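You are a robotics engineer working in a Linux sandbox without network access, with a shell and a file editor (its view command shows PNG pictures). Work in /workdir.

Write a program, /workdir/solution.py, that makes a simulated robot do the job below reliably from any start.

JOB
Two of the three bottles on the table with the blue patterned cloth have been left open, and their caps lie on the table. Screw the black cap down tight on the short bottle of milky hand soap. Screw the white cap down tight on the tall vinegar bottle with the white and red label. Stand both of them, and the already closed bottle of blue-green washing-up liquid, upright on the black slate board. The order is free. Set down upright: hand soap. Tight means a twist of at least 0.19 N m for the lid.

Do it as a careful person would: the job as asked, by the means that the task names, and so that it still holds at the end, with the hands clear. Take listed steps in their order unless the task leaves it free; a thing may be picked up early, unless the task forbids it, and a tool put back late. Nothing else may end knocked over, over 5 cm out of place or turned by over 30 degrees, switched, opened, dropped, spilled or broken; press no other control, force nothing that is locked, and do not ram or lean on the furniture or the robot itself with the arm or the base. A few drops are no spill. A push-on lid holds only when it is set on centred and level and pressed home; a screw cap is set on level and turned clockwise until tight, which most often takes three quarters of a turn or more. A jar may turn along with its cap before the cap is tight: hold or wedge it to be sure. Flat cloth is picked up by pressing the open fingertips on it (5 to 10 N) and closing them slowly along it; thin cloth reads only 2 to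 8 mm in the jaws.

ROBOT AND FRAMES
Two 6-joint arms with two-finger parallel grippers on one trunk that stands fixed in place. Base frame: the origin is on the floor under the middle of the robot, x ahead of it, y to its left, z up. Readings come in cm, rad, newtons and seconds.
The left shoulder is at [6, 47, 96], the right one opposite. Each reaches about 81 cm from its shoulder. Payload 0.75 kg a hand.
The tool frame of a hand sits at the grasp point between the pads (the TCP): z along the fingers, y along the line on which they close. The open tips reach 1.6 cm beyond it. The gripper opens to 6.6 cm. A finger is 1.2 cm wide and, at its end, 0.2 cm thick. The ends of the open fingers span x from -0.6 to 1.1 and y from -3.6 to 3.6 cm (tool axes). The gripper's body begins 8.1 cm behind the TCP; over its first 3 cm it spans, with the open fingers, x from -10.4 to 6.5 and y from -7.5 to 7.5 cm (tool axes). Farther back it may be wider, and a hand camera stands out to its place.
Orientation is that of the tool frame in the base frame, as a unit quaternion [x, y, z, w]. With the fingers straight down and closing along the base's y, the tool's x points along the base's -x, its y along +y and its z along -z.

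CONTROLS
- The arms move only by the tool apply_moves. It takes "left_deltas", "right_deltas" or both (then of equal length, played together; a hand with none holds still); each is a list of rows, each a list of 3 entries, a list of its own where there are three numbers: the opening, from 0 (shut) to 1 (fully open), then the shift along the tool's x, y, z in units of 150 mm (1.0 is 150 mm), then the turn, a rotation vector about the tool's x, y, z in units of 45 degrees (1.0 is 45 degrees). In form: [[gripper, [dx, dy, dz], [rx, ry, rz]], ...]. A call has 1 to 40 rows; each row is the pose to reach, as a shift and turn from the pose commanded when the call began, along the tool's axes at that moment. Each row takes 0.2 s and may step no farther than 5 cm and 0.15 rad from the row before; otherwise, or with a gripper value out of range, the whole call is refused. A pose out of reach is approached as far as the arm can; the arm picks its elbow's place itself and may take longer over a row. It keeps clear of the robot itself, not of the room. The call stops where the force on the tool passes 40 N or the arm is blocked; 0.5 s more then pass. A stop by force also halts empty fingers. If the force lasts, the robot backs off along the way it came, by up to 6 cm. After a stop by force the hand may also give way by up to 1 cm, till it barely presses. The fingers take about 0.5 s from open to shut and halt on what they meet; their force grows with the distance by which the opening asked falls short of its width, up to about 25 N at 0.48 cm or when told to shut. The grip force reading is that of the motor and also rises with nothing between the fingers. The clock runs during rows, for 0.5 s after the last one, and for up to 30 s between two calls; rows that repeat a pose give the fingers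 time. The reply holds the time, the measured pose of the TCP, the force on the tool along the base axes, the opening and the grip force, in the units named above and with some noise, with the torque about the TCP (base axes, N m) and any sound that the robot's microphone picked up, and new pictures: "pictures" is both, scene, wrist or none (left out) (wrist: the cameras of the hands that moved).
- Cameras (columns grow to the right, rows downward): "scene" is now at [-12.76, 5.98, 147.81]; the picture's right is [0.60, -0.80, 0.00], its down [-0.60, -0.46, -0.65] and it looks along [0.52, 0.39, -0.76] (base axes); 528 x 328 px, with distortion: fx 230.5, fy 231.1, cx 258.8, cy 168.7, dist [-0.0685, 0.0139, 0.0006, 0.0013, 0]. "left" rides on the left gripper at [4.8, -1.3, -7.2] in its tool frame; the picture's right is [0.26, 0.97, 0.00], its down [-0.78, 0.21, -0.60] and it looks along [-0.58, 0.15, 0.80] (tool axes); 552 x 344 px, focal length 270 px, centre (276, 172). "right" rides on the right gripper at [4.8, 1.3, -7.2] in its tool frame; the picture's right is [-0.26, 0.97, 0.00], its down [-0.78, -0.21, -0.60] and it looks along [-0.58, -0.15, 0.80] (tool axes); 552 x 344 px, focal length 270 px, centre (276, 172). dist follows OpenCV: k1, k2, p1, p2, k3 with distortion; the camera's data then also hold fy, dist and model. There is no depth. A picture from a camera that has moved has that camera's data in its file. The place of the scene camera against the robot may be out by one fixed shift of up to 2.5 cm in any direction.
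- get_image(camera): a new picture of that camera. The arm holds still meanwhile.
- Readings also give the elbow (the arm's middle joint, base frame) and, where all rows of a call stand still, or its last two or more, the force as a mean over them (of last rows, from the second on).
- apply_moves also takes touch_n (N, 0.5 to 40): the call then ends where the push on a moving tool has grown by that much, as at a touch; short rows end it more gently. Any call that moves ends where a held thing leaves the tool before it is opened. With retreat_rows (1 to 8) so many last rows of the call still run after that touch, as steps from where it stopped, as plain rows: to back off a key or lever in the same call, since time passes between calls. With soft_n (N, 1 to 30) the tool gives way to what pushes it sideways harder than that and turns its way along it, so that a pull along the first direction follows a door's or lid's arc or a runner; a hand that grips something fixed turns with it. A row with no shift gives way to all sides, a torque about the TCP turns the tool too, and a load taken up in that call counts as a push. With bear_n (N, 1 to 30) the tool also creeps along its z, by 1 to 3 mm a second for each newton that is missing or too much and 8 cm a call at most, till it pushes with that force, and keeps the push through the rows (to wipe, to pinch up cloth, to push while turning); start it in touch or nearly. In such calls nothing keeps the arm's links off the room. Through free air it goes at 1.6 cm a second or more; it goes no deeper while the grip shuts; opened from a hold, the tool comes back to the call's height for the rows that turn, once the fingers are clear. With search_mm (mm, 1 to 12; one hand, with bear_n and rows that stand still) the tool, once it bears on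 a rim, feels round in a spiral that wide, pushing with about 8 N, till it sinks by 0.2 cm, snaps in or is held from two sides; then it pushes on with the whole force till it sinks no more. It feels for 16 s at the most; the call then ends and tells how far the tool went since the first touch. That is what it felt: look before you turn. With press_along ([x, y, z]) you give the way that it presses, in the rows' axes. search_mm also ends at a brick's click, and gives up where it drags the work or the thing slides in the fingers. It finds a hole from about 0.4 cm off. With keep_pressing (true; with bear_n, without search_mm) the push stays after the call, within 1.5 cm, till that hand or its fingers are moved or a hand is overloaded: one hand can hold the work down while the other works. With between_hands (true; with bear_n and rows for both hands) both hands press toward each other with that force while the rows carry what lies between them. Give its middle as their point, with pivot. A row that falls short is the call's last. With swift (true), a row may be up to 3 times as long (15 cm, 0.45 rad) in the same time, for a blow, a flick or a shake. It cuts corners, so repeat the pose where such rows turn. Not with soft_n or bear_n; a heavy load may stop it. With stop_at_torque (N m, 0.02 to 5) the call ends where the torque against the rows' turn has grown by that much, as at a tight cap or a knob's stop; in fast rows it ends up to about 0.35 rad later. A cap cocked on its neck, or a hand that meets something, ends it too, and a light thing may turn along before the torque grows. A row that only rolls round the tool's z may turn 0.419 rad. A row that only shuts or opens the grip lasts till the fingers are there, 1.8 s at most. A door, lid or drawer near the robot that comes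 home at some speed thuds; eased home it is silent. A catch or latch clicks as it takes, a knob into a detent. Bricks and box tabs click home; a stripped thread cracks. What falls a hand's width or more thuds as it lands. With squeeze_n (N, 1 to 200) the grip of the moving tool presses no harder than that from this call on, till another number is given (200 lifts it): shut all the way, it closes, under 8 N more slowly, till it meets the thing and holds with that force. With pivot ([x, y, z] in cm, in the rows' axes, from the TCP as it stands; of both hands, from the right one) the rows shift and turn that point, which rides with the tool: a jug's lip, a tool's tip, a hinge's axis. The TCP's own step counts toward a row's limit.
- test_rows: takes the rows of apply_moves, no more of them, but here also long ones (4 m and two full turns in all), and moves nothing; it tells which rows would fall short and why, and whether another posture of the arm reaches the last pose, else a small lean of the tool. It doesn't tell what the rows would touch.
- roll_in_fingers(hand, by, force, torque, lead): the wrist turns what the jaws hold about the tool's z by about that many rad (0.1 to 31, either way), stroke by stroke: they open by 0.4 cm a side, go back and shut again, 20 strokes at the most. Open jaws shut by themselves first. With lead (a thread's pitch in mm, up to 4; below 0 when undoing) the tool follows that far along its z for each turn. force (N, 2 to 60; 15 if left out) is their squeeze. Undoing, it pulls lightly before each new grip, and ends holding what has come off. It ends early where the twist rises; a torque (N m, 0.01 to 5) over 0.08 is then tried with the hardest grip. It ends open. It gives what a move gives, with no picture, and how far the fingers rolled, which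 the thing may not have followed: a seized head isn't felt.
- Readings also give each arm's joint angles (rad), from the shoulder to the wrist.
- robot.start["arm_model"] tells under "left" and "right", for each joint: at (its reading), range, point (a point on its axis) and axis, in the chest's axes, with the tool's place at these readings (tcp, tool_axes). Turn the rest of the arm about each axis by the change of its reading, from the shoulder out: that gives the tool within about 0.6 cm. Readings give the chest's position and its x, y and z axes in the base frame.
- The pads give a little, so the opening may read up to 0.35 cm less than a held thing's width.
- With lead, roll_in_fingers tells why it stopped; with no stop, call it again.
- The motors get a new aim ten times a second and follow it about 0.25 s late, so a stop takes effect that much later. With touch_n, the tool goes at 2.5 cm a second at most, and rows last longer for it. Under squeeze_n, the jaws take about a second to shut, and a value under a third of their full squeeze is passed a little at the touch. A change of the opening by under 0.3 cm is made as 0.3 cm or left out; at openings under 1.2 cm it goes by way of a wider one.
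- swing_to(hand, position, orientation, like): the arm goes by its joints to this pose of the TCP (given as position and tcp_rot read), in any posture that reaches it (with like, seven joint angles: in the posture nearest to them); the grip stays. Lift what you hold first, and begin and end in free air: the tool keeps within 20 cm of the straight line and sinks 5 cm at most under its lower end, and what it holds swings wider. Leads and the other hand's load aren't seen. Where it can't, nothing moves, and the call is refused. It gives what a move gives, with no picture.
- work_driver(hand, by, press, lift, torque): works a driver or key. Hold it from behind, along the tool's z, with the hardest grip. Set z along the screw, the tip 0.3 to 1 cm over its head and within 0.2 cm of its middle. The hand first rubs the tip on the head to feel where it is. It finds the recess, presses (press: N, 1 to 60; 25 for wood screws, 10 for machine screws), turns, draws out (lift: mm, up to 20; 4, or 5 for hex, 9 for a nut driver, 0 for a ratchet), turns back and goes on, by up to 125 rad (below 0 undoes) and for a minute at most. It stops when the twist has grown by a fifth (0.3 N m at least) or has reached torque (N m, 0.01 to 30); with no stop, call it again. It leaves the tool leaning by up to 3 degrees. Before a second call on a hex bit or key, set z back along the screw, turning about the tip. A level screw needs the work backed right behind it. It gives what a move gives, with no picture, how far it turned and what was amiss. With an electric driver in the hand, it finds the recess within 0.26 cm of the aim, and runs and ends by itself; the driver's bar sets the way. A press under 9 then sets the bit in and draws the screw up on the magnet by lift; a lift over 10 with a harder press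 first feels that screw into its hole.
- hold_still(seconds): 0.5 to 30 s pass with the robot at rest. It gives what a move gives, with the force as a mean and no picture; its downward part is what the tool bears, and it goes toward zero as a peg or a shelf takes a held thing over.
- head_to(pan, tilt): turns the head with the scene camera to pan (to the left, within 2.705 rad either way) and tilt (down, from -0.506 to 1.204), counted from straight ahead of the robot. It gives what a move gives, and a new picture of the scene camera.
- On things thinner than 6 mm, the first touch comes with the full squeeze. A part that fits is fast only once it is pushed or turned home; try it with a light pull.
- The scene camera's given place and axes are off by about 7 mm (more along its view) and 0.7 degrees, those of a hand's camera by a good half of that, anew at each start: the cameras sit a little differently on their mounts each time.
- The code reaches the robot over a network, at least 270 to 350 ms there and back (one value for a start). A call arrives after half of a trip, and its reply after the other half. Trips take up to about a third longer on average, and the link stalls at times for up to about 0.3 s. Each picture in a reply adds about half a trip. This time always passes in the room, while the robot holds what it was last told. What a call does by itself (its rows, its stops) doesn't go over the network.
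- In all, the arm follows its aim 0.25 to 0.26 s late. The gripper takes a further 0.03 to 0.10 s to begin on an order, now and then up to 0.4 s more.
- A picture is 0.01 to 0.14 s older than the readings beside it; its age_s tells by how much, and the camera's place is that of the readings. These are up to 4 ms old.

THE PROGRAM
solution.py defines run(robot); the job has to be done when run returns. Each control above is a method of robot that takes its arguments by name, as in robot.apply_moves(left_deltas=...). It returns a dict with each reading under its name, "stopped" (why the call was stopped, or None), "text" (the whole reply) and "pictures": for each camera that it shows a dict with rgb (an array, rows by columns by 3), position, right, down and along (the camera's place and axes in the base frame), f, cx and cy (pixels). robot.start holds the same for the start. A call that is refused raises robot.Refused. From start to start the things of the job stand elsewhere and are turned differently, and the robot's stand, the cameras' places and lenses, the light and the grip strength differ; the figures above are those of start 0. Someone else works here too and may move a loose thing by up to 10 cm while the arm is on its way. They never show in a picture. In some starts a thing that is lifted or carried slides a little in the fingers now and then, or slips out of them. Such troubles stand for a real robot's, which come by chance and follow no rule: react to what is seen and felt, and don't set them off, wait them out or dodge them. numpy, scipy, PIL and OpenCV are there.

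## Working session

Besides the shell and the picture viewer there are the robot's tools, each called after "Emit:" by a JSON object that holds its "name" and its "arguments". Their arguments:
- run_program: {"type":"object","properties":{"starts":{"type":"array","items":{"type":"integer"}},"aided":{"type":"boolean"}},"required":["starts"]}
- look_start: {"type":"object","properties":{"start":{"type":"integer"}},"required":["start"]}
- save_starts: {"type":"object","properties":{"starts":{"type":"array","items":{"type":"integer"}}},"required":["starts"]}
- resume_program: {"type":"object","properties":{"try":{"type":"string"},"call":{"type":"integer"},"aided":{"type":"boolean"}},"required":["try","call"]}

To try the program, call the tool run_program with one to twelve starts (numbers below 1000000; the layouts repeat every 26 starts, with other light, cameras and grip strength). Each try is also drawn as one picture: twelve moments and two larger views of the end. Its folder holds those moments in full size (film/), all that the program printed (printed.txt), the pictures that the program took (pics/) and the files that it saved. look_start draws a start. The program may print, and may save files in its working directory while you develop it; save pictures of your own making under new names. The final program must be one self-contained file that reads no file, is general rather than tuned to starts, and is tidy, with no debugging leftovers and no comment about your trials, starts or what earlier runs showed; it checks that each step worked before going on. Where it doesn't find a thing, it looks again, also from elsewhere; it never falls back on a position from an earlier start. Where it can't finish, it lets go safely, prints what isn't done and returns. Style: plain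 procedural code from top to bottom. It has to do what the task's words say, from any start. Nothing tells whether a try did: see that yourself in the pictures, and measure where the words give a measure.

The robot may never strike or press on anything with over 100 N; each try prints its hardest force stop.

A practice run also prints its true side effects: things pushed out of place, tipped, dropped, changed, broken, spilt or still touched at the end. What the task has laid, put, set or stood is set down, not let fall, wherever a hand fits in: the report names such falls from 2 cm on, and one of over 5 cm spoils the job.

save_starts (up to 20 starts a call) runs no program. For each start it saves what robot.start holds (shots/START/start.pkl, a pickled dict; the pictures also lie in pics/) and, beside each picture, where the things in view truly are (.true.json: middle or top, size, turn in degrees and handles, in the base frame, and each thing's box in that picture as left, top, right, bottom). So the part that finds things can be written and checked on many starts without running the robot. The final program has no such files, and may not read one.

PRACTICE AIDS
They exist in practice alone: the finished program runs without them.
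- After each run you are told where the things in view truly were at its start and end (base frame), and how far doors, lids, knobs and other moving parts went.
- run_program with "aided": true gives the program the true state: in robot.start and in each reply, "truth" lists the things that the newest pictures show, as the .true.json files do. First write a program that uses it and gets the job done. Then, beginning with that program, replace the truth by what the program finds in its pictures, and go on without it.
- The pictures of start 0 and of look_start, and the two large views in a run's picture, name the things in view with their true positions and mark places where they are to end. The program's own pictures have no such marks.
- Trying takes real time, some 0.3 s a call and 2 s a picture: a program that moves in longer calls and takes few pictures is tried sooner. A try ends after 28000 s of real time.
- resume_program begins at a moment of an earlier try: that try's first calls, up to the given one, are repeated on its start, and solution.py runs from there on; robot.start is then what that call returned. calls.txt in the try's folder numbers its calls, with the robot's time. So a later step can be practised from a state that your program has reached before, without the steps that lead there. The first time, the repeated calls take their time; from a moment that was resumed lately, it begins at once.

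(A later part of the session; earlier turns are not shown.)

```bash
cd /workdir/dev; ls; cat build.sh; cat p0_head.py p1_kin.py p2_motion.py
```

```text
G.pkl
V.pkl
build.sh
chk1.py
devhook.py
fitj.py
kin.py
offl.py
p0_head.py
p1_kin.py
p2_motion.py
p3_vision.py
p4_detect.py
p5_plan.py
p6_act.py
probe1.py
probe2.py
probe3.py
probe4.py
probe5.py
probe6.py
probelib.py
probelib2.py
showlog.py
slam0.py
sv.py
t_b.py
t_cal.py
t_cloth.py
t_col.py
t_crop.py
t_det.py
t_grip.py
t_lay.py
t_n.py
t_plan.py
t_plate.py
t_prof.py
t_prof0.py
t_r.py
t_ring.py
tile.py
x_hold.py
x_lib.py
x_screw.py
x_search.py
x_servo.py
x_set.py
#!/bin/sh
cd /workdir/dev; cat p0_head.py p1_kin.py p2_motion.py p3_vision.py p4_detect.py p5_plan.py p6_act.py devhook.py "$@" > ../solution.py; python3 -m py_compile ../solution.py
"""Cap two open bottles and stand all three bottles on the slate board.

Lengths are in cm and angles in rad. The hand cameras are located against the pattern of the
table cloth, which calibrates the joints; all later poses are true poses in the base frame.
"""
import cv2
import numpy as np
from scipy import ndimage, sparse, spatial
from scipy.sparse import csgraph
from scipy.spatial.transform import Rotation

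HANDS = ("left", "right")
SIDE = {"left": 1, "right": -1}
OTHER = {"left": "right", "right": "left"}
DOWN = np.pi / 2
UP = np.array([0.0, 0.0, 1.0])
TABLE = 74.9
CLOTH_WIDTH = 80
OPEN = 6.6

state = {}
arms = {}
things = {}

# Corners of a finger in the tool's axes, from its inner face outward, with a small margin.
FINGER = np.array([[x, y, z] for x, z, out in ((-0.8, 1.9, 0.5), (0.8, 1.9, 0.5), (-0.9, -1.0, 2.0),
                                              (-2.2, -5.0, 3.5), (2.2, -3.0, 3.5))
                   for y in (-0.2, out)])
# Joint offsets, sag per N m, and the shift and turn of a hand's camera on its mount.
CALIBRATION_SPREAD = np.r_[[0.03] * 3, [0.08] * 3, [0.006] * 4, [0.4] * 3, [0.006] * 3]
SLACK = np.r_[[0.06] * 3, [0.002] * 3]
# How far the aim of each joint has to lead it before it moves.
FRICTION = np.array([0.0015, 0.015, 0.003, 0.001, 0.003, 0.0005])


# ---------------------------------------------------------------- kinematics

def turn(axis, angle):
    """Rotation matrices about one coordinate axis."""
    angle = np.asarray(angle, float)
    i, j = (axis + 1) % 3, (axis + 2) % 3
    m = np.zeros(angle.shape + (3, 3))
    m[..., axis, axis] = 1
    m[..., i, i] = m[..., j, j] = np.cos(angle)
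    m[..., j, i] = np.sin(angle)
    m[..., i, j] = -m[..., j, i]
    return m


def rot_exp(vector):
    return Rotation.from_rotvec(vector).as_matrix()


def rot_log(matrix):
    return Rotation.from_matrix(matrix).as_rotvec()


def slopes(function, size, step=1e-4):
    value = function(np.zeros(size))
    return value, np.stack([(function(step * e) - value) / step for e in np.eye(size)], -1)


def tool_axes(yaw, pitch, roll=0.0):
    """Fingers pointing along yaw and down by pitch; a roll of pi puts the camera on top."""
    return turn(2, yaw) @ turn(1, DOWN + np.asarray(pitch)) @ turn(2, roll)


def set_up_arm(hand, start):
    model = start["arm_model"][hand]
    points = np.array(model["point"]) + start["chest position"]
    shoulder, elbow, wrist = points[1], points[3], points[5]
    at = model["at"]
    radial = np.array([np.cos(at[0]), -SIDE[hand] * np.sin(at[0]), 0.0])
    upper = elbow - shoulder
    limits = np.delete(np.array(model["range"]), 2, axis=0)
    arms[hand] = {
        "shoulder": shoulder,
        "links": (np.linalg.norm(upper), np.linalg.norm(wrist - elbow),
                  np.linalg.norm(np.array(model["tcp"]) - model["point"][5])),
        "crank": np.arctan2(upper @ radial, upper[2]) - at[1],
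        "low": limits[:, 0], "high": limits[:, 1],
        "calibration": np.zeros(16), "lead": np.zeros(6), "grip": 1.0, "load": None,
    }
    tcp, tool = tool_pose(hand)
    place, axes = given_pose(start["pictures"][hand])
    arms[hand]["mount"] = tool.T @ (place - tcp), tool.T @ axes


def forward(hand, q):
    """TCP, tool axes, elbow and wrist for joint angles q (..., 6)."""
    arm, sign = arms[hand], -SIDE[hand]
    upper, fore, tool = arm["links"]
    waist = turn(2, sign * q[..., 0])
    elbow = arm["shoulder"] + upper * (waist @ turn(1, q[..., 1] + arm["crank"]))[..., 2]
    forearm = waist @ turn(1, q[..., 1] + q[..., 2])
    wrist = elbow + fore * forearm[..., 2]
    axes = forearm @ turn(2, sign * q[..., 3]) @ turn(1, q[..., 4]) @ turn(2, sign * q[..., 5])
    return wrist + tool * axes[..., 2], axes, elbow, wrist


def inverse(hand, position, axes):
    """Joint angles, elbow up and wrist bent forward; NaN where the pose is out of reach."""
    arm, sign = arms[hand], -SIDE[hand]
    upper, fore, tool = arm["links"]
    w = np.asarray(position, float) - tool * axes[..., 2] - arm["shoulder"]
    waist = np.arctan2(w[..., 1], w[..., 0])
    cosine = ((w ** 2).sum(-1) - upper ** 2 - fore ** 2) / (2 * upper * fore)
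    bend = np.arccos(np.where(np.abs(cosine) < 1, cosine, np.nan))
    lean = (np.arctan2(np.hypot(w[..., 0], w[..., 1]), w[..., 2])
            - np.arctan2(fore * np.sin(bend), upper + fore * np.cos(bend)))
    m = np.swapaxes(turn(2, waist) @ turn(1, lean + bend), -1, -2) @ axes
    return np.stack([sign * waist, lean - arm["crank"], bend + arm["crank"],
                     sign * np.arctan2(m[..., 1, 2], m[..., 0, 2]),
                     np.arccos(np.clip(m[..., 2, 2], -1, 1)),
                     sign * np.arctan2(m[..., 2, 1], -m[..., 2, 0])], -1)


def joint_error(hand, q, calibration):
    """True minus read joint angles: fixed offsets, and sag under the arm's own weight."""
    tcp, axes, elbow, wrist = forward(hand, q)
    shoulder = arms[hand]["shoulder"]
    masses = [(shoulder + elbow) / 2, (elbow + wrist) / 2, (wrist + tcp) / 2]
    waist = turn(2, -SIDE[hand] * q[..., 0])
    forearm = waist @ turn(1, q[..., 1] + q[..., 2])
    hinges = [(shoulder, waist[..., 1], 0), (elbow, waist[..., 1], 1),
              (wrist, -SIDE[hand] * forearm[..., 2], 2),
              (wrist, (forearm @ turn(2, -SIDE[hand] * q[..., 3]))[..., 1], 2)]
    error = np.zeros(q.shape) + calibration[:6]
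    for k, (origin, axis, first) in enumerate(hinges):
        torque = 0.09 * (np.cross(sum(m - origin for m in masses[first:]), -UP) * axis).sum(-1)
        error[..., k + 1] += calibration[6 + k] * torque
    return error


def given_pose(picture):
    axes = np.array([picture["right"], picture["down"], picture["along"]], float).T
    return np.array(picture["position"], float), Rotation.from_matrix(axes).as_matrix()


def read_joints(hand):
    """The joint readings, refined by the finer reading of the TCP's position."""
    q = np.delete(state["reply"][hand + "_joint angles"], 2)
    position, slope = slopes(lambda step: forward(hand, q + step)[0], 6)
    return q + np.linalg.pinv(slope, 0.02) @ (state["reply"][hand + "_position"] - position)


def joints(hand):
    """The true joint angles."""
    q = read_joints(hand)
    return q + joint_error(hand, q, arms[hand]["calibration"])


def tool_pose(hand):
    """The true pose of the TCP."""
    return forward(hand, joints(hand))[:2]


def finger_gap(hand):
    return state["reply"][hand + "_finger_gap"]


# ---------------------------------------------------------------- motion

def call(control, **arguments):
    reply = getattr(state["robot"], control)(**arguments)
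    if "left_position" in reply:
        state["reply"] = reply
    return reply


def apply_rows(hand, shifts, turns, **options):
    """One apply_moves call with shifts (cm) and turns (rad) in the tool's axes; True if not stopped."""
    rows = [[arms[hand]["grip"], (s / 15.0).tolist(), (t / (np.pi / 4)).tolist()]
            for s, t in zip(shifts, turns)]
    stopped = call("apply_moves", **{hand + "_deltas": rows}, **options)["stopped"]
    if stopped:
        arms[hand]["lead"] = np.zeros(6)
    load = arms[hand]["load"]
    if load and finger_gap(hand) < 0.6:
        arms[hand]["load"] = None
        raise RuntimeError(f"the {load} has slipped out of the {hand} hand")
    return not stopped


def stand(hand, rows=1, **options):
    return apply_rows(hand, np.zeros((rows, 3)), np.zeros((rows, 3)), **options)


def set_grip(hand, opening, rows=1):
    """Open the fingers to so many cm, or shut them with 0; returns the gap that is left."""
    arms[hand]["grip"] = min(opening / OPEN, 1.0)
    stand(hand, rows)
    return finger_gap(hand)


def send(hand, path, **options):
    """Rows through joint angles as the motors count them, each aim leading by the friction."""
    arm, here = arms[hand], read_joints(hand)
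    origin, frame = forward(hand, here + arm["lead"])[:2]
    aims = []
    for q, change in zip(path, np.diff(path, axis=0, prepend=here[None])):
        arm["lead"] = np.clip(arm["lead"] + np.clip(12 * change, -FRICTION, FRICTION), -FRICTION, FRICTION)
        aims.append(q + arm["lead"])
    positions, axes = forward(hand, np.array(aims))[:2]
    return apply_rows(hand, (positions - origin) @ frame, rot_log(frame.T @ axes), **options)


def spaced(hand, path, step):
    """Resample a path of joint angles into rows of at most step cm, eased at both ends."""
    knots = np.arange(len(path))
    fine = np.linspace(0, knots[-1], 30 * len(path))
    q = np.stack([np.interp(fine, knots, column) for column in path.T], -1)
    positions, axes = forward(hand, q)[:2]
    angles = np.linalg.norm(rot_log(np.swapaxes(axes[:-1], 1, 2) @ axes[1:]), axis=1)
    lengths = np.maximum(np.linalg.norm(np.diff(positions, axis=0), axis=1) / step, angles / 0.115)
    along = np.r_[0, np.cumsum(lengths + 1e-9)]
    weights = np.ones(int(along[-1]) + 2)
    weights[[0, -1]] = 0.5
    marks = np.cumsum(weights) / weights.sum() * along[-1]
    return np.stack([np.interp(marks, along, column) for column in q.T], -1)


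def follow(hand, path, step=3.5, **options):
    """Move through true joint angles; after a stop by force, go on slowly from there."""
    path = np.atleast_2d(path)
    path = path - joint_error(hand, path, arms[hand]["calibration"])
    for _ in range(3):
        path = spaced(hand, np.vstack([read_joints(hand), path]), step)
        while len(path) and send(hand, path[:40], **options):
            path = path[40:]
        if not len(path):
            return
        stand(hand, 2)
        path = path[np.abs(path[:40] - read_joints(hand)).max(1).argmin():]
        step = min(step, 1.0)
    raise RuntimeError(f"the {hand} arm is held up on its way")


def settle(hand, q, tolerance):
    """Repeat a small move until the TCP has come within the tolerance (of x and y, and of z)."""
    aim = q - joint_error(hand, q, arms[hand]["calibration"])
    for _ in range(5):
        error = forward(hand, q)[0] - tool_pose(hand)[0]
        if np.hypot(*error[:2]) < tolerance[0] and abs(error[2]) < tolerance[1]:
            return
        here = read_joints(hand)
        change = np.where(np.abs(aim - here) < 0.0007, 0, aim - here)
        if np.abs(change).max() > 0.06:
            follow(hand, q, 1.0)
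        else:
            send(hand, here + np.outer([0.5, 1], change))


def slide(hand, position, axes, step=1.5, tolerance=None):
    """Move the TCP straight to a pose near by."""
    begin = tool_pose(hand)[0]
    path = inverse(hand, np.linspace(begin, position, 6)[1:], np.tile(axes, (5, 1, 1)))
    if not np.abs(np.diff(path, axis=0, prepend=joints(hand)[None])).max() < 1.0:
        raise RuntimeError(f"the {hand} arm does not reach that far")
    follow(hand, path, step)
    if tolerance:
        settle(hand, path[-1], tolerance)


def descend(hand, position, axes, heights):
    """Come down on a point in steps: no joint turns back, so each step can make up for the last."""
    for height in heights:
        follow(hand, inverse(hand, position + height * UP, axes), 0.7)
    note('  descended', tool_pose(hand)[0] - position - height * UP)
```

```bash
cd /workdir/dev; cat p6_act.py; cat devhook.py
```

```text
# ---------------------------------------------------------------- looking

def take_view(hand):
    """A picture from the hand's camera, with the other arm masked out."""
    stand(hand, pictures="wrist")
    view, other = new_view(state["reply"], hand), OTHER[hand]
    centres, radii = balls(other, joints(other)[None], finger_gap(other))
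    depths = (centres[0] - view["t"]) @ view["R"][:, 2]
    for pixel, depth, radius in zip(project(view, centres[0]), depths, radii):
        if depth > radius + 2 and not arms[other]["load"]:
            cv2.circle(view["mask"], pixel.astype(int).tolist(), int(view["lens"][0, 0] * radius / depth), 0, -1)
    return view


def go(hand, goal, ignore=()):
    for margin, step in ((SAFE, 3.5), (2.0, 2.0), (1.2, 1.2)):
        path = route(hand, goal, margin, ignore)
        if path is not None:
            return follow(hand, path, step)
    raise RuntimeError(f"the {hand} arm has no free way")


def rest(hand):
    if np.abs(joints(hand) - rest_pose(hand)).max() > 0.08:
        go(hand, rest_pose(hand))


def rise(hand):
    """Lift the hand over the top of all bottles, wherever they may stand."""
    tcp, axes = tool_pose(hand)
    path = [joints(hand)]
    for _ in range(20):
        centres, radii = balls(hand, path[-1][None], OPEN)
        if (centres[0, :, 2] - radii).min() > state["table"] + 30:
            break
        tcp = tcp + 2 * UP + 0.4 * inward(hand, tcp)
        q = inverse(hand, tcp, axes)
        smooth = within_reach(hand, q) and np.abs(q - path[-1]).max() < 0.3
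        path.append(q if smooth else path[-1] - [0, 0.04, 0, 0, 0, 0])
    if len(path) > 1:
        follow(hand, path[1:], 2.0)


def survey(hand, targets):
    """Views of the targets from postures that differ as much as they can."""
    chosen = [joints(hand)]
    for target in targets:
        q = viewpoints(hand, np.r_[target, TABLE], 40, 56)
        if len(q):
            apart = np.linalg.norm((q[:, None] - chosen) * [2, 2, 2, 1, 1.5, 0.5], axis=-1).min(1)
            chosen.append(q[apart.argmax()])
    views = []
    for q in sorted(chosen[1:], key=lambda q: q[5]):
        go(hand, q)
        views.append(take_view(hand))
    rest(hand)
    return views


def look_around(targets):
    """Survey with both hands, keeping them over all that may stand on the table."""
    state["unsure"] = True
    for hand in HANDS:
        rest(hand)
    views = survey("left", targets) + survey("right", targets)
    state["unsure"] = False
    return views


def locate_cloth():
    for pan, tilt in ((0.0, 0.9), (0.2, 0.8), (-0.2, 1.0)):
        state["middle"] = find_cloth(new_view(call("head_to", pan=pan, tilt=tilt), "scene"))
        if state["middle"] is not None:
            return
    raise RuntimeError("the blue cloth is not to be seen")


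def locate_things():
    """Find the slate, the bottles and the loose caps; the first time, also calibrate the arms."""
    views = look_around(np.array(SURVEY_TARGETS) + [0, state["middle"]])
    if not state["calibrated"]:
        state["calibrated"] = calibrate(views)
        note('calibrated', state["calibrated"], state['middle'], state['table'], state['dbg2'])
        if not state["calibrated"]:
            raise RuntimeError("the cloth's pattern is too faint to go by")
    slate, score = find_slate(views)
    note('slate', slate[0], np.degrees(slate[1]), score)
    if score < 0.3:
        raise RuntimeError("the slate is not to be seen")
    state["slate"] = slate
    things.clear()
    in_use = [CAP_OF.get(name) for name in state["capped"]] + [arms[hand]["load"] for hand in HANDS]
    for name in SHAPES:
        if name not in in_use:
            foot, score = find_anywhere(name, views)
            note('found', name, foot, score)
            if score < 0.12:
                raise RuntimeError(f"the {name} is not to be seen")
            things[name] = foot


def confirm(name, hand):
    """Refine a thing's place from near by; fails if it is no longer there."""
    foot, score = best_foot(name, [take_view(hand)], grid(things[name], (1.8, 1.8), 0.3))
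    note('confirm', name, foot - things[name], score)
    if score < 0.2 or np.linalg.norm(foot - things[name]) > 1.6:
        raise RuntimeError(f"the {name} is not where it was")
    things[name] = foot


# ---------------------------------------------------------------- handling bottles

def shut_on(hand, name, least, most):
    gap = set_grip(hand, 0, 3)
    note('gripped', name, gap, tool_pose(hand)[0] - things.get(name, 0))
    if not least < gap < most:
        raise RuntimeError(f"the {hand} hand has no proper hold of the {name}")
    arms[hand]["load"] = name


def let_go(hand, opening):
    arms[hand]["load"] = None
    set_grip(hand, opening, 2)


def reach_in(hand, name, height, yaw, pitch, short=0.0):
    """Come at a bottle from the side with open fingers, and look at it again on the way."""
    axes = tool_axes(yaw, pitch, np.pi)
    arms[hand]["grip"] = 1.0
    go(hand, side_joints(hand, things[name] + height * UP, yaw, pitch, 8.0))
    confirm(name, hand)
    point = things[name] + height * UP
    slide(hand, point - 4.5 * axes[:, 2], axes, tolerance=(0.15, 0.4))
    take_view(hand)
    slide(hand, point - short * axes[:, 2], axes, 1.0, (0.25, 0.3))


def draw_back(hand):
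    let_go(hand, OPEN)
    tcp, axes = tool_pose(hand)
    slide(hand, tcp - 8 * axes[:, 2], axes, 1.2)


def set_down(hand, rows):
    """Lower the bottle until it bears on what is under it."""
    stand(hand, rows, bear_n=3, press_along=(-UP @ tool_pose(hand)[1]).tolist())


def move_bottle(name, plan):
    hand, pitch, way = plan["hand"], plan["pitch"], plan["way"]
    note('move', name, hand, pitch, way[0], way[-1], plan['cost'])
    rest(OTHER[hand])
    reach_in(hand, name, grip_height(name), way[0, 2], pitch)
    shut_on(hand, name, 1.0, 3.3)
    take_view(hand)
    way[0, :2] = things[name][:2]
    way[1:-1] = (way[:-2] + 2 * way[1:-1] + way[2:]) / 4
    path = side_joints(hand, np.c_[way[:, :2], carry_height(way) + grip_height(name)], way[:, 2], pitch)
    follow(hand, path[0], 0.7)
    settle(hand, path[0], (0.6, 0.6))
    for k in range(1, len(path), 7):
        follow(hand, path[k:k + 7], 1.5)
        note('carry', name, finger_gap(hand), tool_pose(hand)[0] - forward(hand, path[k:k + 7][-1])[0])
    take_view(hand)
    foot = np.r_[way[-1, :2], floor_at(way[-1])]
    descend(hand, foot + grip_height(name) * UP, tool_axes(way[-1, 2], pitch, np.pi), (1.5, 0.8))
    set_down(hand, 8)
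    note('down', name, tool_pose(hand)[0] - foot - grip_height(name) * UP, finger_gap(hand))
    things[name] = np.r_[tool_pose(hand)[0][:2], foot[2]]
    draw_back(hand)
    view = take_view(hand)
    foot, score = best_foot(name, [view], grid(things[name], (1.8, 1.8), 0.3))
    note('stands', name, foot - things[name], score)
    if score > 0.4:
        things[name] = foot


# ---------------------------------------------------------------- handling caps

def pick_cap(hand, cap):
    roll = plan_pick(hand, cap)[1]
    arms[hand]["grip"] = 5.0 / OPEN
    go(hand, top_joints(hand, things[cap] + (CAP_GRIP + 6) * UP, roll))
    confirm(cap, hand)
    point, axes = forward(hand, top_joints(hand, things[cap] + CAP_GRIP * UP, roll))[:2]
    descend(hand, point, axes, (3.0, 2.0))
    take_view(hand)
    descend(hand, point, axes, (1.3, 0.65, 0))
    shut_on(hand, cap, 2.7, 3.1)
    del things[cap]
    slide(hand, point + 4 * UP, axes)


def put_cap_down(hand):
    """Lay the cap that a hand still holds on a free place."""
    cap = arms[hand]["load"]
    choices = []
    for foot in grid((31, state["middle"] + 14 * SIDE[hand]), (6, 12), 3.0) + state["table"] * UP:
        things[cap] = foot
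        cost, roll = plan_pick(hand, cap)
        choices.append((cost + cloth_places(cap, foot), roll, foot))
    cost, roll, foot = min(choices, key=lambda choice: choice[0])
    del things[cap]
    point, axes = forward(hand, top_joints(hand, foot + CAP_GRIP * UP, roll))[:2]
    go(hand, top_joints(hand, point + 5 * UP, roll))
    descend(hand, point, axes, (2.5, 1.5, 0.7))
    stand(hand, 6, bear_n=3)
    let_go(hand, 5.0)
    things[cap] = foot
    slide(hand, point + 5 * UP, axes)


def above_neck(hand, name):
    """Joint angles from which the hand's camera sees the neck past the held cap."""
    point, roll = things[name] + (MOUTH[name] + CAP_GRIP + 3.2) * UP, STROKE * SIDE[hand]
    return top_joints(hand, point - 1.5 * forward(hand, top_joints(hand, point, roll))[1][:, 0], roll)


def set_cap_on(hand, name):
    """Hook the cap's lower edge over the neck and draw it across until it sinks. True if it did."""
    view = take_view(hand)
    rim, lean = find_held_cap(view, hand)
    foot = find_neck(view, name)
    if foot is None:
        return False
    things[name] = foot
    level = forward(hand, above_neck(hand, name))[1]
    low_side = 1 if lean > 0.05 else -1
    axes = level @ turn(1, lean - 0.16 * low_side)
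    centred = foot + MOUTH[name] * UP - axes @ rim
    descend(hand, centred + (0.05 + 0.3 * low_side) * level[:, 0], axes, (3.0, 2.2, 1.5, 0.8))
    for rows, across in ((4, 0.6 if low_side > 0 else 0.4), (1, 0.35), (1, 0.35), (1, -0.3)):
        shares = np.r_[np.zeros(rows), np.linspace(0.2, 1, 5), np.ones(4)]
        shifts = np.outer(shares, -low_side * across * level[:, 0] @ axes)
        apply_rows(hand, shifts, 0 * shifts, bear_n=3)
        note('set', name, (tool_pose(hand)[0] - centred) @ level, lids(name))
        if centred[2] - tool_pose(hand)[0][2] > 0.6:
            return True
    slide(hand, tool_pose(hand)[0] + 2.5 * UP, axes, 0.7)
    return False


def twist(hand, angle, step, **options):
    """Roll the hand clockwise about the cap; True if nothing stopped it."""
    turns = np.outer(np.linspace(0, angle, int(abs(angle) / step) + 2)[1:], [0, 0, 1])
    return apply_rows(hand, 0 * turns, turns, **options)


def stroke_left(hand):
    return STROKE + SIDE[hand] * joints(hand)[5]


def leave_cap(hand, name):
    let_go(hand, 4.6)
    follow(hand, top_joints(hand, things[name] + (MOUTH[name] + 3.6) * UP, joints(hand)[5]), 1.2)


def take_cap_on_neck(hand, name):
    """Roll back and take the cap on the bottle by its middle, for a new stroke."""
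    if stroke_left(hand) < 2 * STROKE - 0.3:
        twist(hand, stroke_left(hand) - 2 * STROKE, 0.38)
    rim = things[name] + (MOUTH[name] - 1.0) * UP
    fit, strength = fit_edges(take_view(hand), rim, np.eye(3), CAP_EDGES, [0.9, 0.9, 0.3, 0.001])
    note('cap on neck', name, fit, strength, lids(name))
    if strength > 0.3:
        things[name] = things[name] + fit[:3] * [1, 1, 0]
    q = top_joints(hand, things[name] + (MOUTH[name] + 0.7) * UP, joints(hand)[5])
    descend(hand, *forward(hand, q)[:2], (2.1, 1.4, 0.7, 0))
    gap = set_grip(hand, 0, 3)
    note('regripped', name, gap)
    if gap < 0.6:
        state["capped"].remove(name)
        raise RuntimeError(f"the {CAP_OF[name]} has fallen off")
    return gap > 2.7


def tighten(hand):
    """Turn on in small steps through the seal to the thread's end. True if the twist stays high."""
    twists = []
    while len(twists) < 5:
        twist(hand, 0.1, 0.06)
        twists.append(state["reply"][hand + "_moment"][2])
        if twists[-1] > 0.5 or (len(twists) > 1 and max(twists[-2:]) < TIGHT):
            break
    note('tighten', np.array(twists), finger_gap(hand))
    return np.mean(twists[-2:]) > TIGHT and finger_gap(hand) > 2.6


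def screw_down(hand, name):
    """Turn the cap stroke by stroke until it is tight."""
    for _ in range(5):
        if take_cap_on_neck(hand, name):
            tight, before = False, stroke_left(hand)
            while not tight and stroke_left(hand) > 0.8:
                if twist(hand, stroke_left(hand) - 0.3, 0.14, bear_n=2, stop_at_torque=0.15):
                    break
                tight = tighten(hand)
            state["turned"][name] += before - stroke_left(hand)
            note('turned', name, state["turned"][name], tight, tool_pose(hand)[0] - things[name], lids(name))
            if tight and state["turned"][name] > 3.5:
                return leave_cap(hand, name)
            if tight:
                # So early a stop means that the cap is cocked: turn it back until it lies level.
                twist(hand, stroke_left(hand) - 2 * STROKE, 0.14)
                state["turned"][name] -= before - stroke_left(hand)
        leave_cap(hand, name)
    raise RuntimeError(f"the {CAP_OF[name]} does not come tight")


def cap_bottle(name, hand):
    """Close a bottle with one hand while the other holds it."""
    holder = OTHER[hand]
    note('cap', name, hand)
    rest(holder)
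    if name not in state["capped"]:
        pick_cap(hand, CAP_OF[name])
    go(hand, above_neck(hand, name))
    reach_in(holder, name, BODY_GRIP[name], plan_hold(holder, name, things[name])[1], HOLD_PITCH, 0.4)
    shut_on(holder, name, 2 * SHAPES[name][0][0] - 0.8, 2 * SHAPES[name][0][0] + 0.1)
    checkpoint('held', name=name, hand=hand)
    for _ in range(5):
        if name in state["capped"]:
            break
        follow(hand, above_neck(hand, name), 1.0)
        if set_cap_on(hand, name):
            state["capped"].add(name)
            state["turned"][name] = 0.0
    if name not in state["capped"]:
        raise RuntimeError(f"the {CAP_OF[name]} does not go on")
    leave_cap(hand, name)
    screw_down(hand, name)
    state["tight"].add(name)
    draw_back(holder)
    view = take_view(holder)
    foot, score = best_foot(name, [view], grid(things[name], (1.8, 1.8), 0.3))
    note('stands', name, foot - things[name], score)
    if score > 0.4:
        things[name] = foot
    rest(holder)


# ---------------------------------------------------------------- the job

def is_placed(name):
    return name in things and slate_margin(name, things[name]) > -0.3


def undone():
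    return ([f"the {name} is not capped tight" for name in CAP_OF if name not in state["tight"]]
            + [f"the {name} does not stand on the slate" for name in NECK_GRIP if not is_placed(name)])


def advance(name):
    """Do the next step for one bottle; False if none can be done as things stand."""
    if name in state["tight"]:
        plan = plan_move(name, slate_places)
    else:
        cost, hand = min((work_cost(hand, name, things[name]), hand) for hand in HANDS)
        plan = plan_move(name, work_places) if cost > 10 else None
        note('work cost', name, cost, plan and plan['cost'])
        if np.isfinite(cost) and (plan is None or cost < plan["cost"] + 5):
            cap_bottle(name, hand)
            return True
    if plan:
        move_bottle(name, plan)
    return plan is not None


def make_room(names):
    """Move a bottle out of a crowded place."""
    for name in state["random"].permutation(names):
        plan = plan_move(name, cloth_places)
        if plan and np.linalg.norm(plan["way"][-1, :2] - things[name][:2]) > 3:
            return move_bottle(name, plan)
    raise RuntimeError("no bottle can be reached")


def check_slate():
    """Look from both sides that all three bottles stand on the slate."""
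    views = look_around([state["slate"][0]] * 2)
    for name in NECK_GRIP:
        foot, score = best_foot(name, views, grid(things[name], (2.4, 2.4), 0.3))
        note('final', name, foot - things[name], score, slate_margin(name, foot))
        things[name] = foot
        if score < 0.12:
            raise RuntimeError(f"the {name} is not where it was set down")


def work():
    """Look at how things stand, then go on step by step until the job is done."""
    locate_things()
    for hand in HANDS:
        if arms[hand]["load"]:
            put_cap_down(hand)
    checkpoint('located')
    for _ in range(14):
        names = [name for name in NECK_GRIP if name not in state["tight"] or not is_placed(name)]
        for hand in HANDS:
            rest(hand)
        if not names:
            check_slate()
            if not undone():
                return
        elif not any(advance(name) for name in names):
            make_room(names)
        checkpoint('step')
    raise RuntimeError("the work does not get on")


def free_hands():
    """Set down a bottle that is held, let go of all but a loose cap, and lift the hands clear."""
    for hand in sorted(HANDS, key=lambda hand: tool_pose(hand)[1][2, 2]):
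        if arms[hand]["load"] in NECK_GRIP:
            set_down(hand, 15)
        if tool_pose(hand)[1][2, 2] > -0.7 and tool_pose(hand)[0][2] < state["table"] + 31:
            draw_back(hand)
        elif not arms[hand]["load"]:
            let_go(hand, 5.0)
        rise(hand)


def run(robot):
    state.update(robot=robot, reply=robot.start, table=TABLE, slate=None, unsure=True, calibrated=False,
                 capped={"washing-up liquid"}, tight={"washing-up liquid"}, turned={},
                 random=np.random.default_rng(0))
    for hand in HANDS:
        set_up_arm(hand, robot.start)
        follow(hand, rest_pose(hand))
    locate_cloth()
    for _ in range(4):
        try:
            work()
            break
        except (RuntimeError, robot.Refused) as trouble:
            print(f"Looking again: {trouble}.")
            note('trouble', everything())
            free_hands()
    print("Not done: " + "; ".join(undone()) + "." if undone() else "Done.")


# ======== development only
import pickle, traceback, time, os
np.set_printoptions(precision=2,suppress=True,linewidth=200)
TR=[]; LOG=[]; BASE=[0]; REAL=([],[])
_call=call
def call(control,**a):
    t=time.time(); r=_call(control,**a); REAL[bool(r.get('pictures'))].append(time.time()-t)
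    LOG.append((control,r,{k:v for k,v in a.items() if not k.endswith('deltas')}))
    if 'truth' in r:
        state['truth']=r['truth']; TR.append((ncall(),r['time_s'],r['truth']))
    if r.get('stopped'): print('   [%d] stopped:'%ncall(),r['stopped'][:150])
    for l in r['text'].split('\n'):
        if 'sound' in l or 'heard' in l or 'microphone' in l: print('   [%d]'%ncall(),l)
    return r
def ncall(): return BASE[0]+len(LOG)
def fmt(a): return '%.2f'%a if isinstance(a,(float,np.floating)) else str(a)
def tr(name):
    key={'washing-up liquid':'washing-up','hand soap':'hand','vinegar':'vinegar'}.get(name)
    for t in state.get('truth',[]):
        if key and t['name'].startswith(key): return ' true %s tilt %s yaw %s'%(t['centre'],t['tilt'],t['yaw'])
    return ''
def lids(name):
    T=state.get('truth',[]); b=[t for t in T if t['name'].startswith(name[:4])]
    if not b: return ''
    b=b[0]; l=[t for t in T if t['name']=='lid']
    if not l: return ''
    l=min(l,key=lambda t:np.hypot(*(np.array(t['centre'][:2])-b['centre'][:2])))
    return 'lid %s t%s y%s'%(l['centre'],l['tilt'],l['yaw'])
def everything(): return '; '.join('%s %s t%s'%(t['name'][:5],t['centre'],t['tilt']) for t in state.get('truth',[]))
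def note(*a): print('[%d %.0fs]'%(ncall(),state['reply']['time_s']),*[fmt(x) for x in a],tr(a[1]) if len(a)>1 and isinstance(a[1],str) else '')
VIEWS=[]
_take=take_view
def take_view(hand):
    v=_take(hand)
    VIEWS.append(dict(v,call=ncall(),truth=state['reply'].get('truth'),things=dict(things),capped=set(state['capped']),slate=state['slate'],pose=tool_pose(hand),gap=finger_gap(hand),by='/'.join(f.name for f in traceback.extract_stack()[-3:-1])))
    return v
def checkpoint(label,**k):
    print('== checkpoint',ncall(),label)
    pickle.dump(({a:b for a,b in state.items() if a!='robot'},arms,things,k),open('ckpt_%d.pkl'%ncall(),'wb'))
def restore(robot,run,n):
    s,a,t,k=pickle.load(open(f'/workdir/runs/{run}/ckpt_{n}.pkl','rb'))
    state.update(s); arms.update(a); things.update(t); state.update(robot=robot,reply=robot.start); BASE[0]=n
    return k
def dump():
    for c,r,a in LOG:
        for cam in HANDS: r.get('pictures',{}).pop(cam,None)
    pickle.dump([('start',state['robot'].start,{})]+LOG,open('log.pkl','wb'))
    pickle.dump((VIEWS,{a:b for a,b in state.items() if a!='robot'},arms),open('views.pkl','wb'))
_run=run
def main(robot): _run(robot)
def run(robot):
    t=time.time()
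    try: main(robot)
    except Exception: traceback.print_exc()
    dump(); print('real',round(time.time()-t),[(len(x),round(sum(x))) for x in REAL])
```

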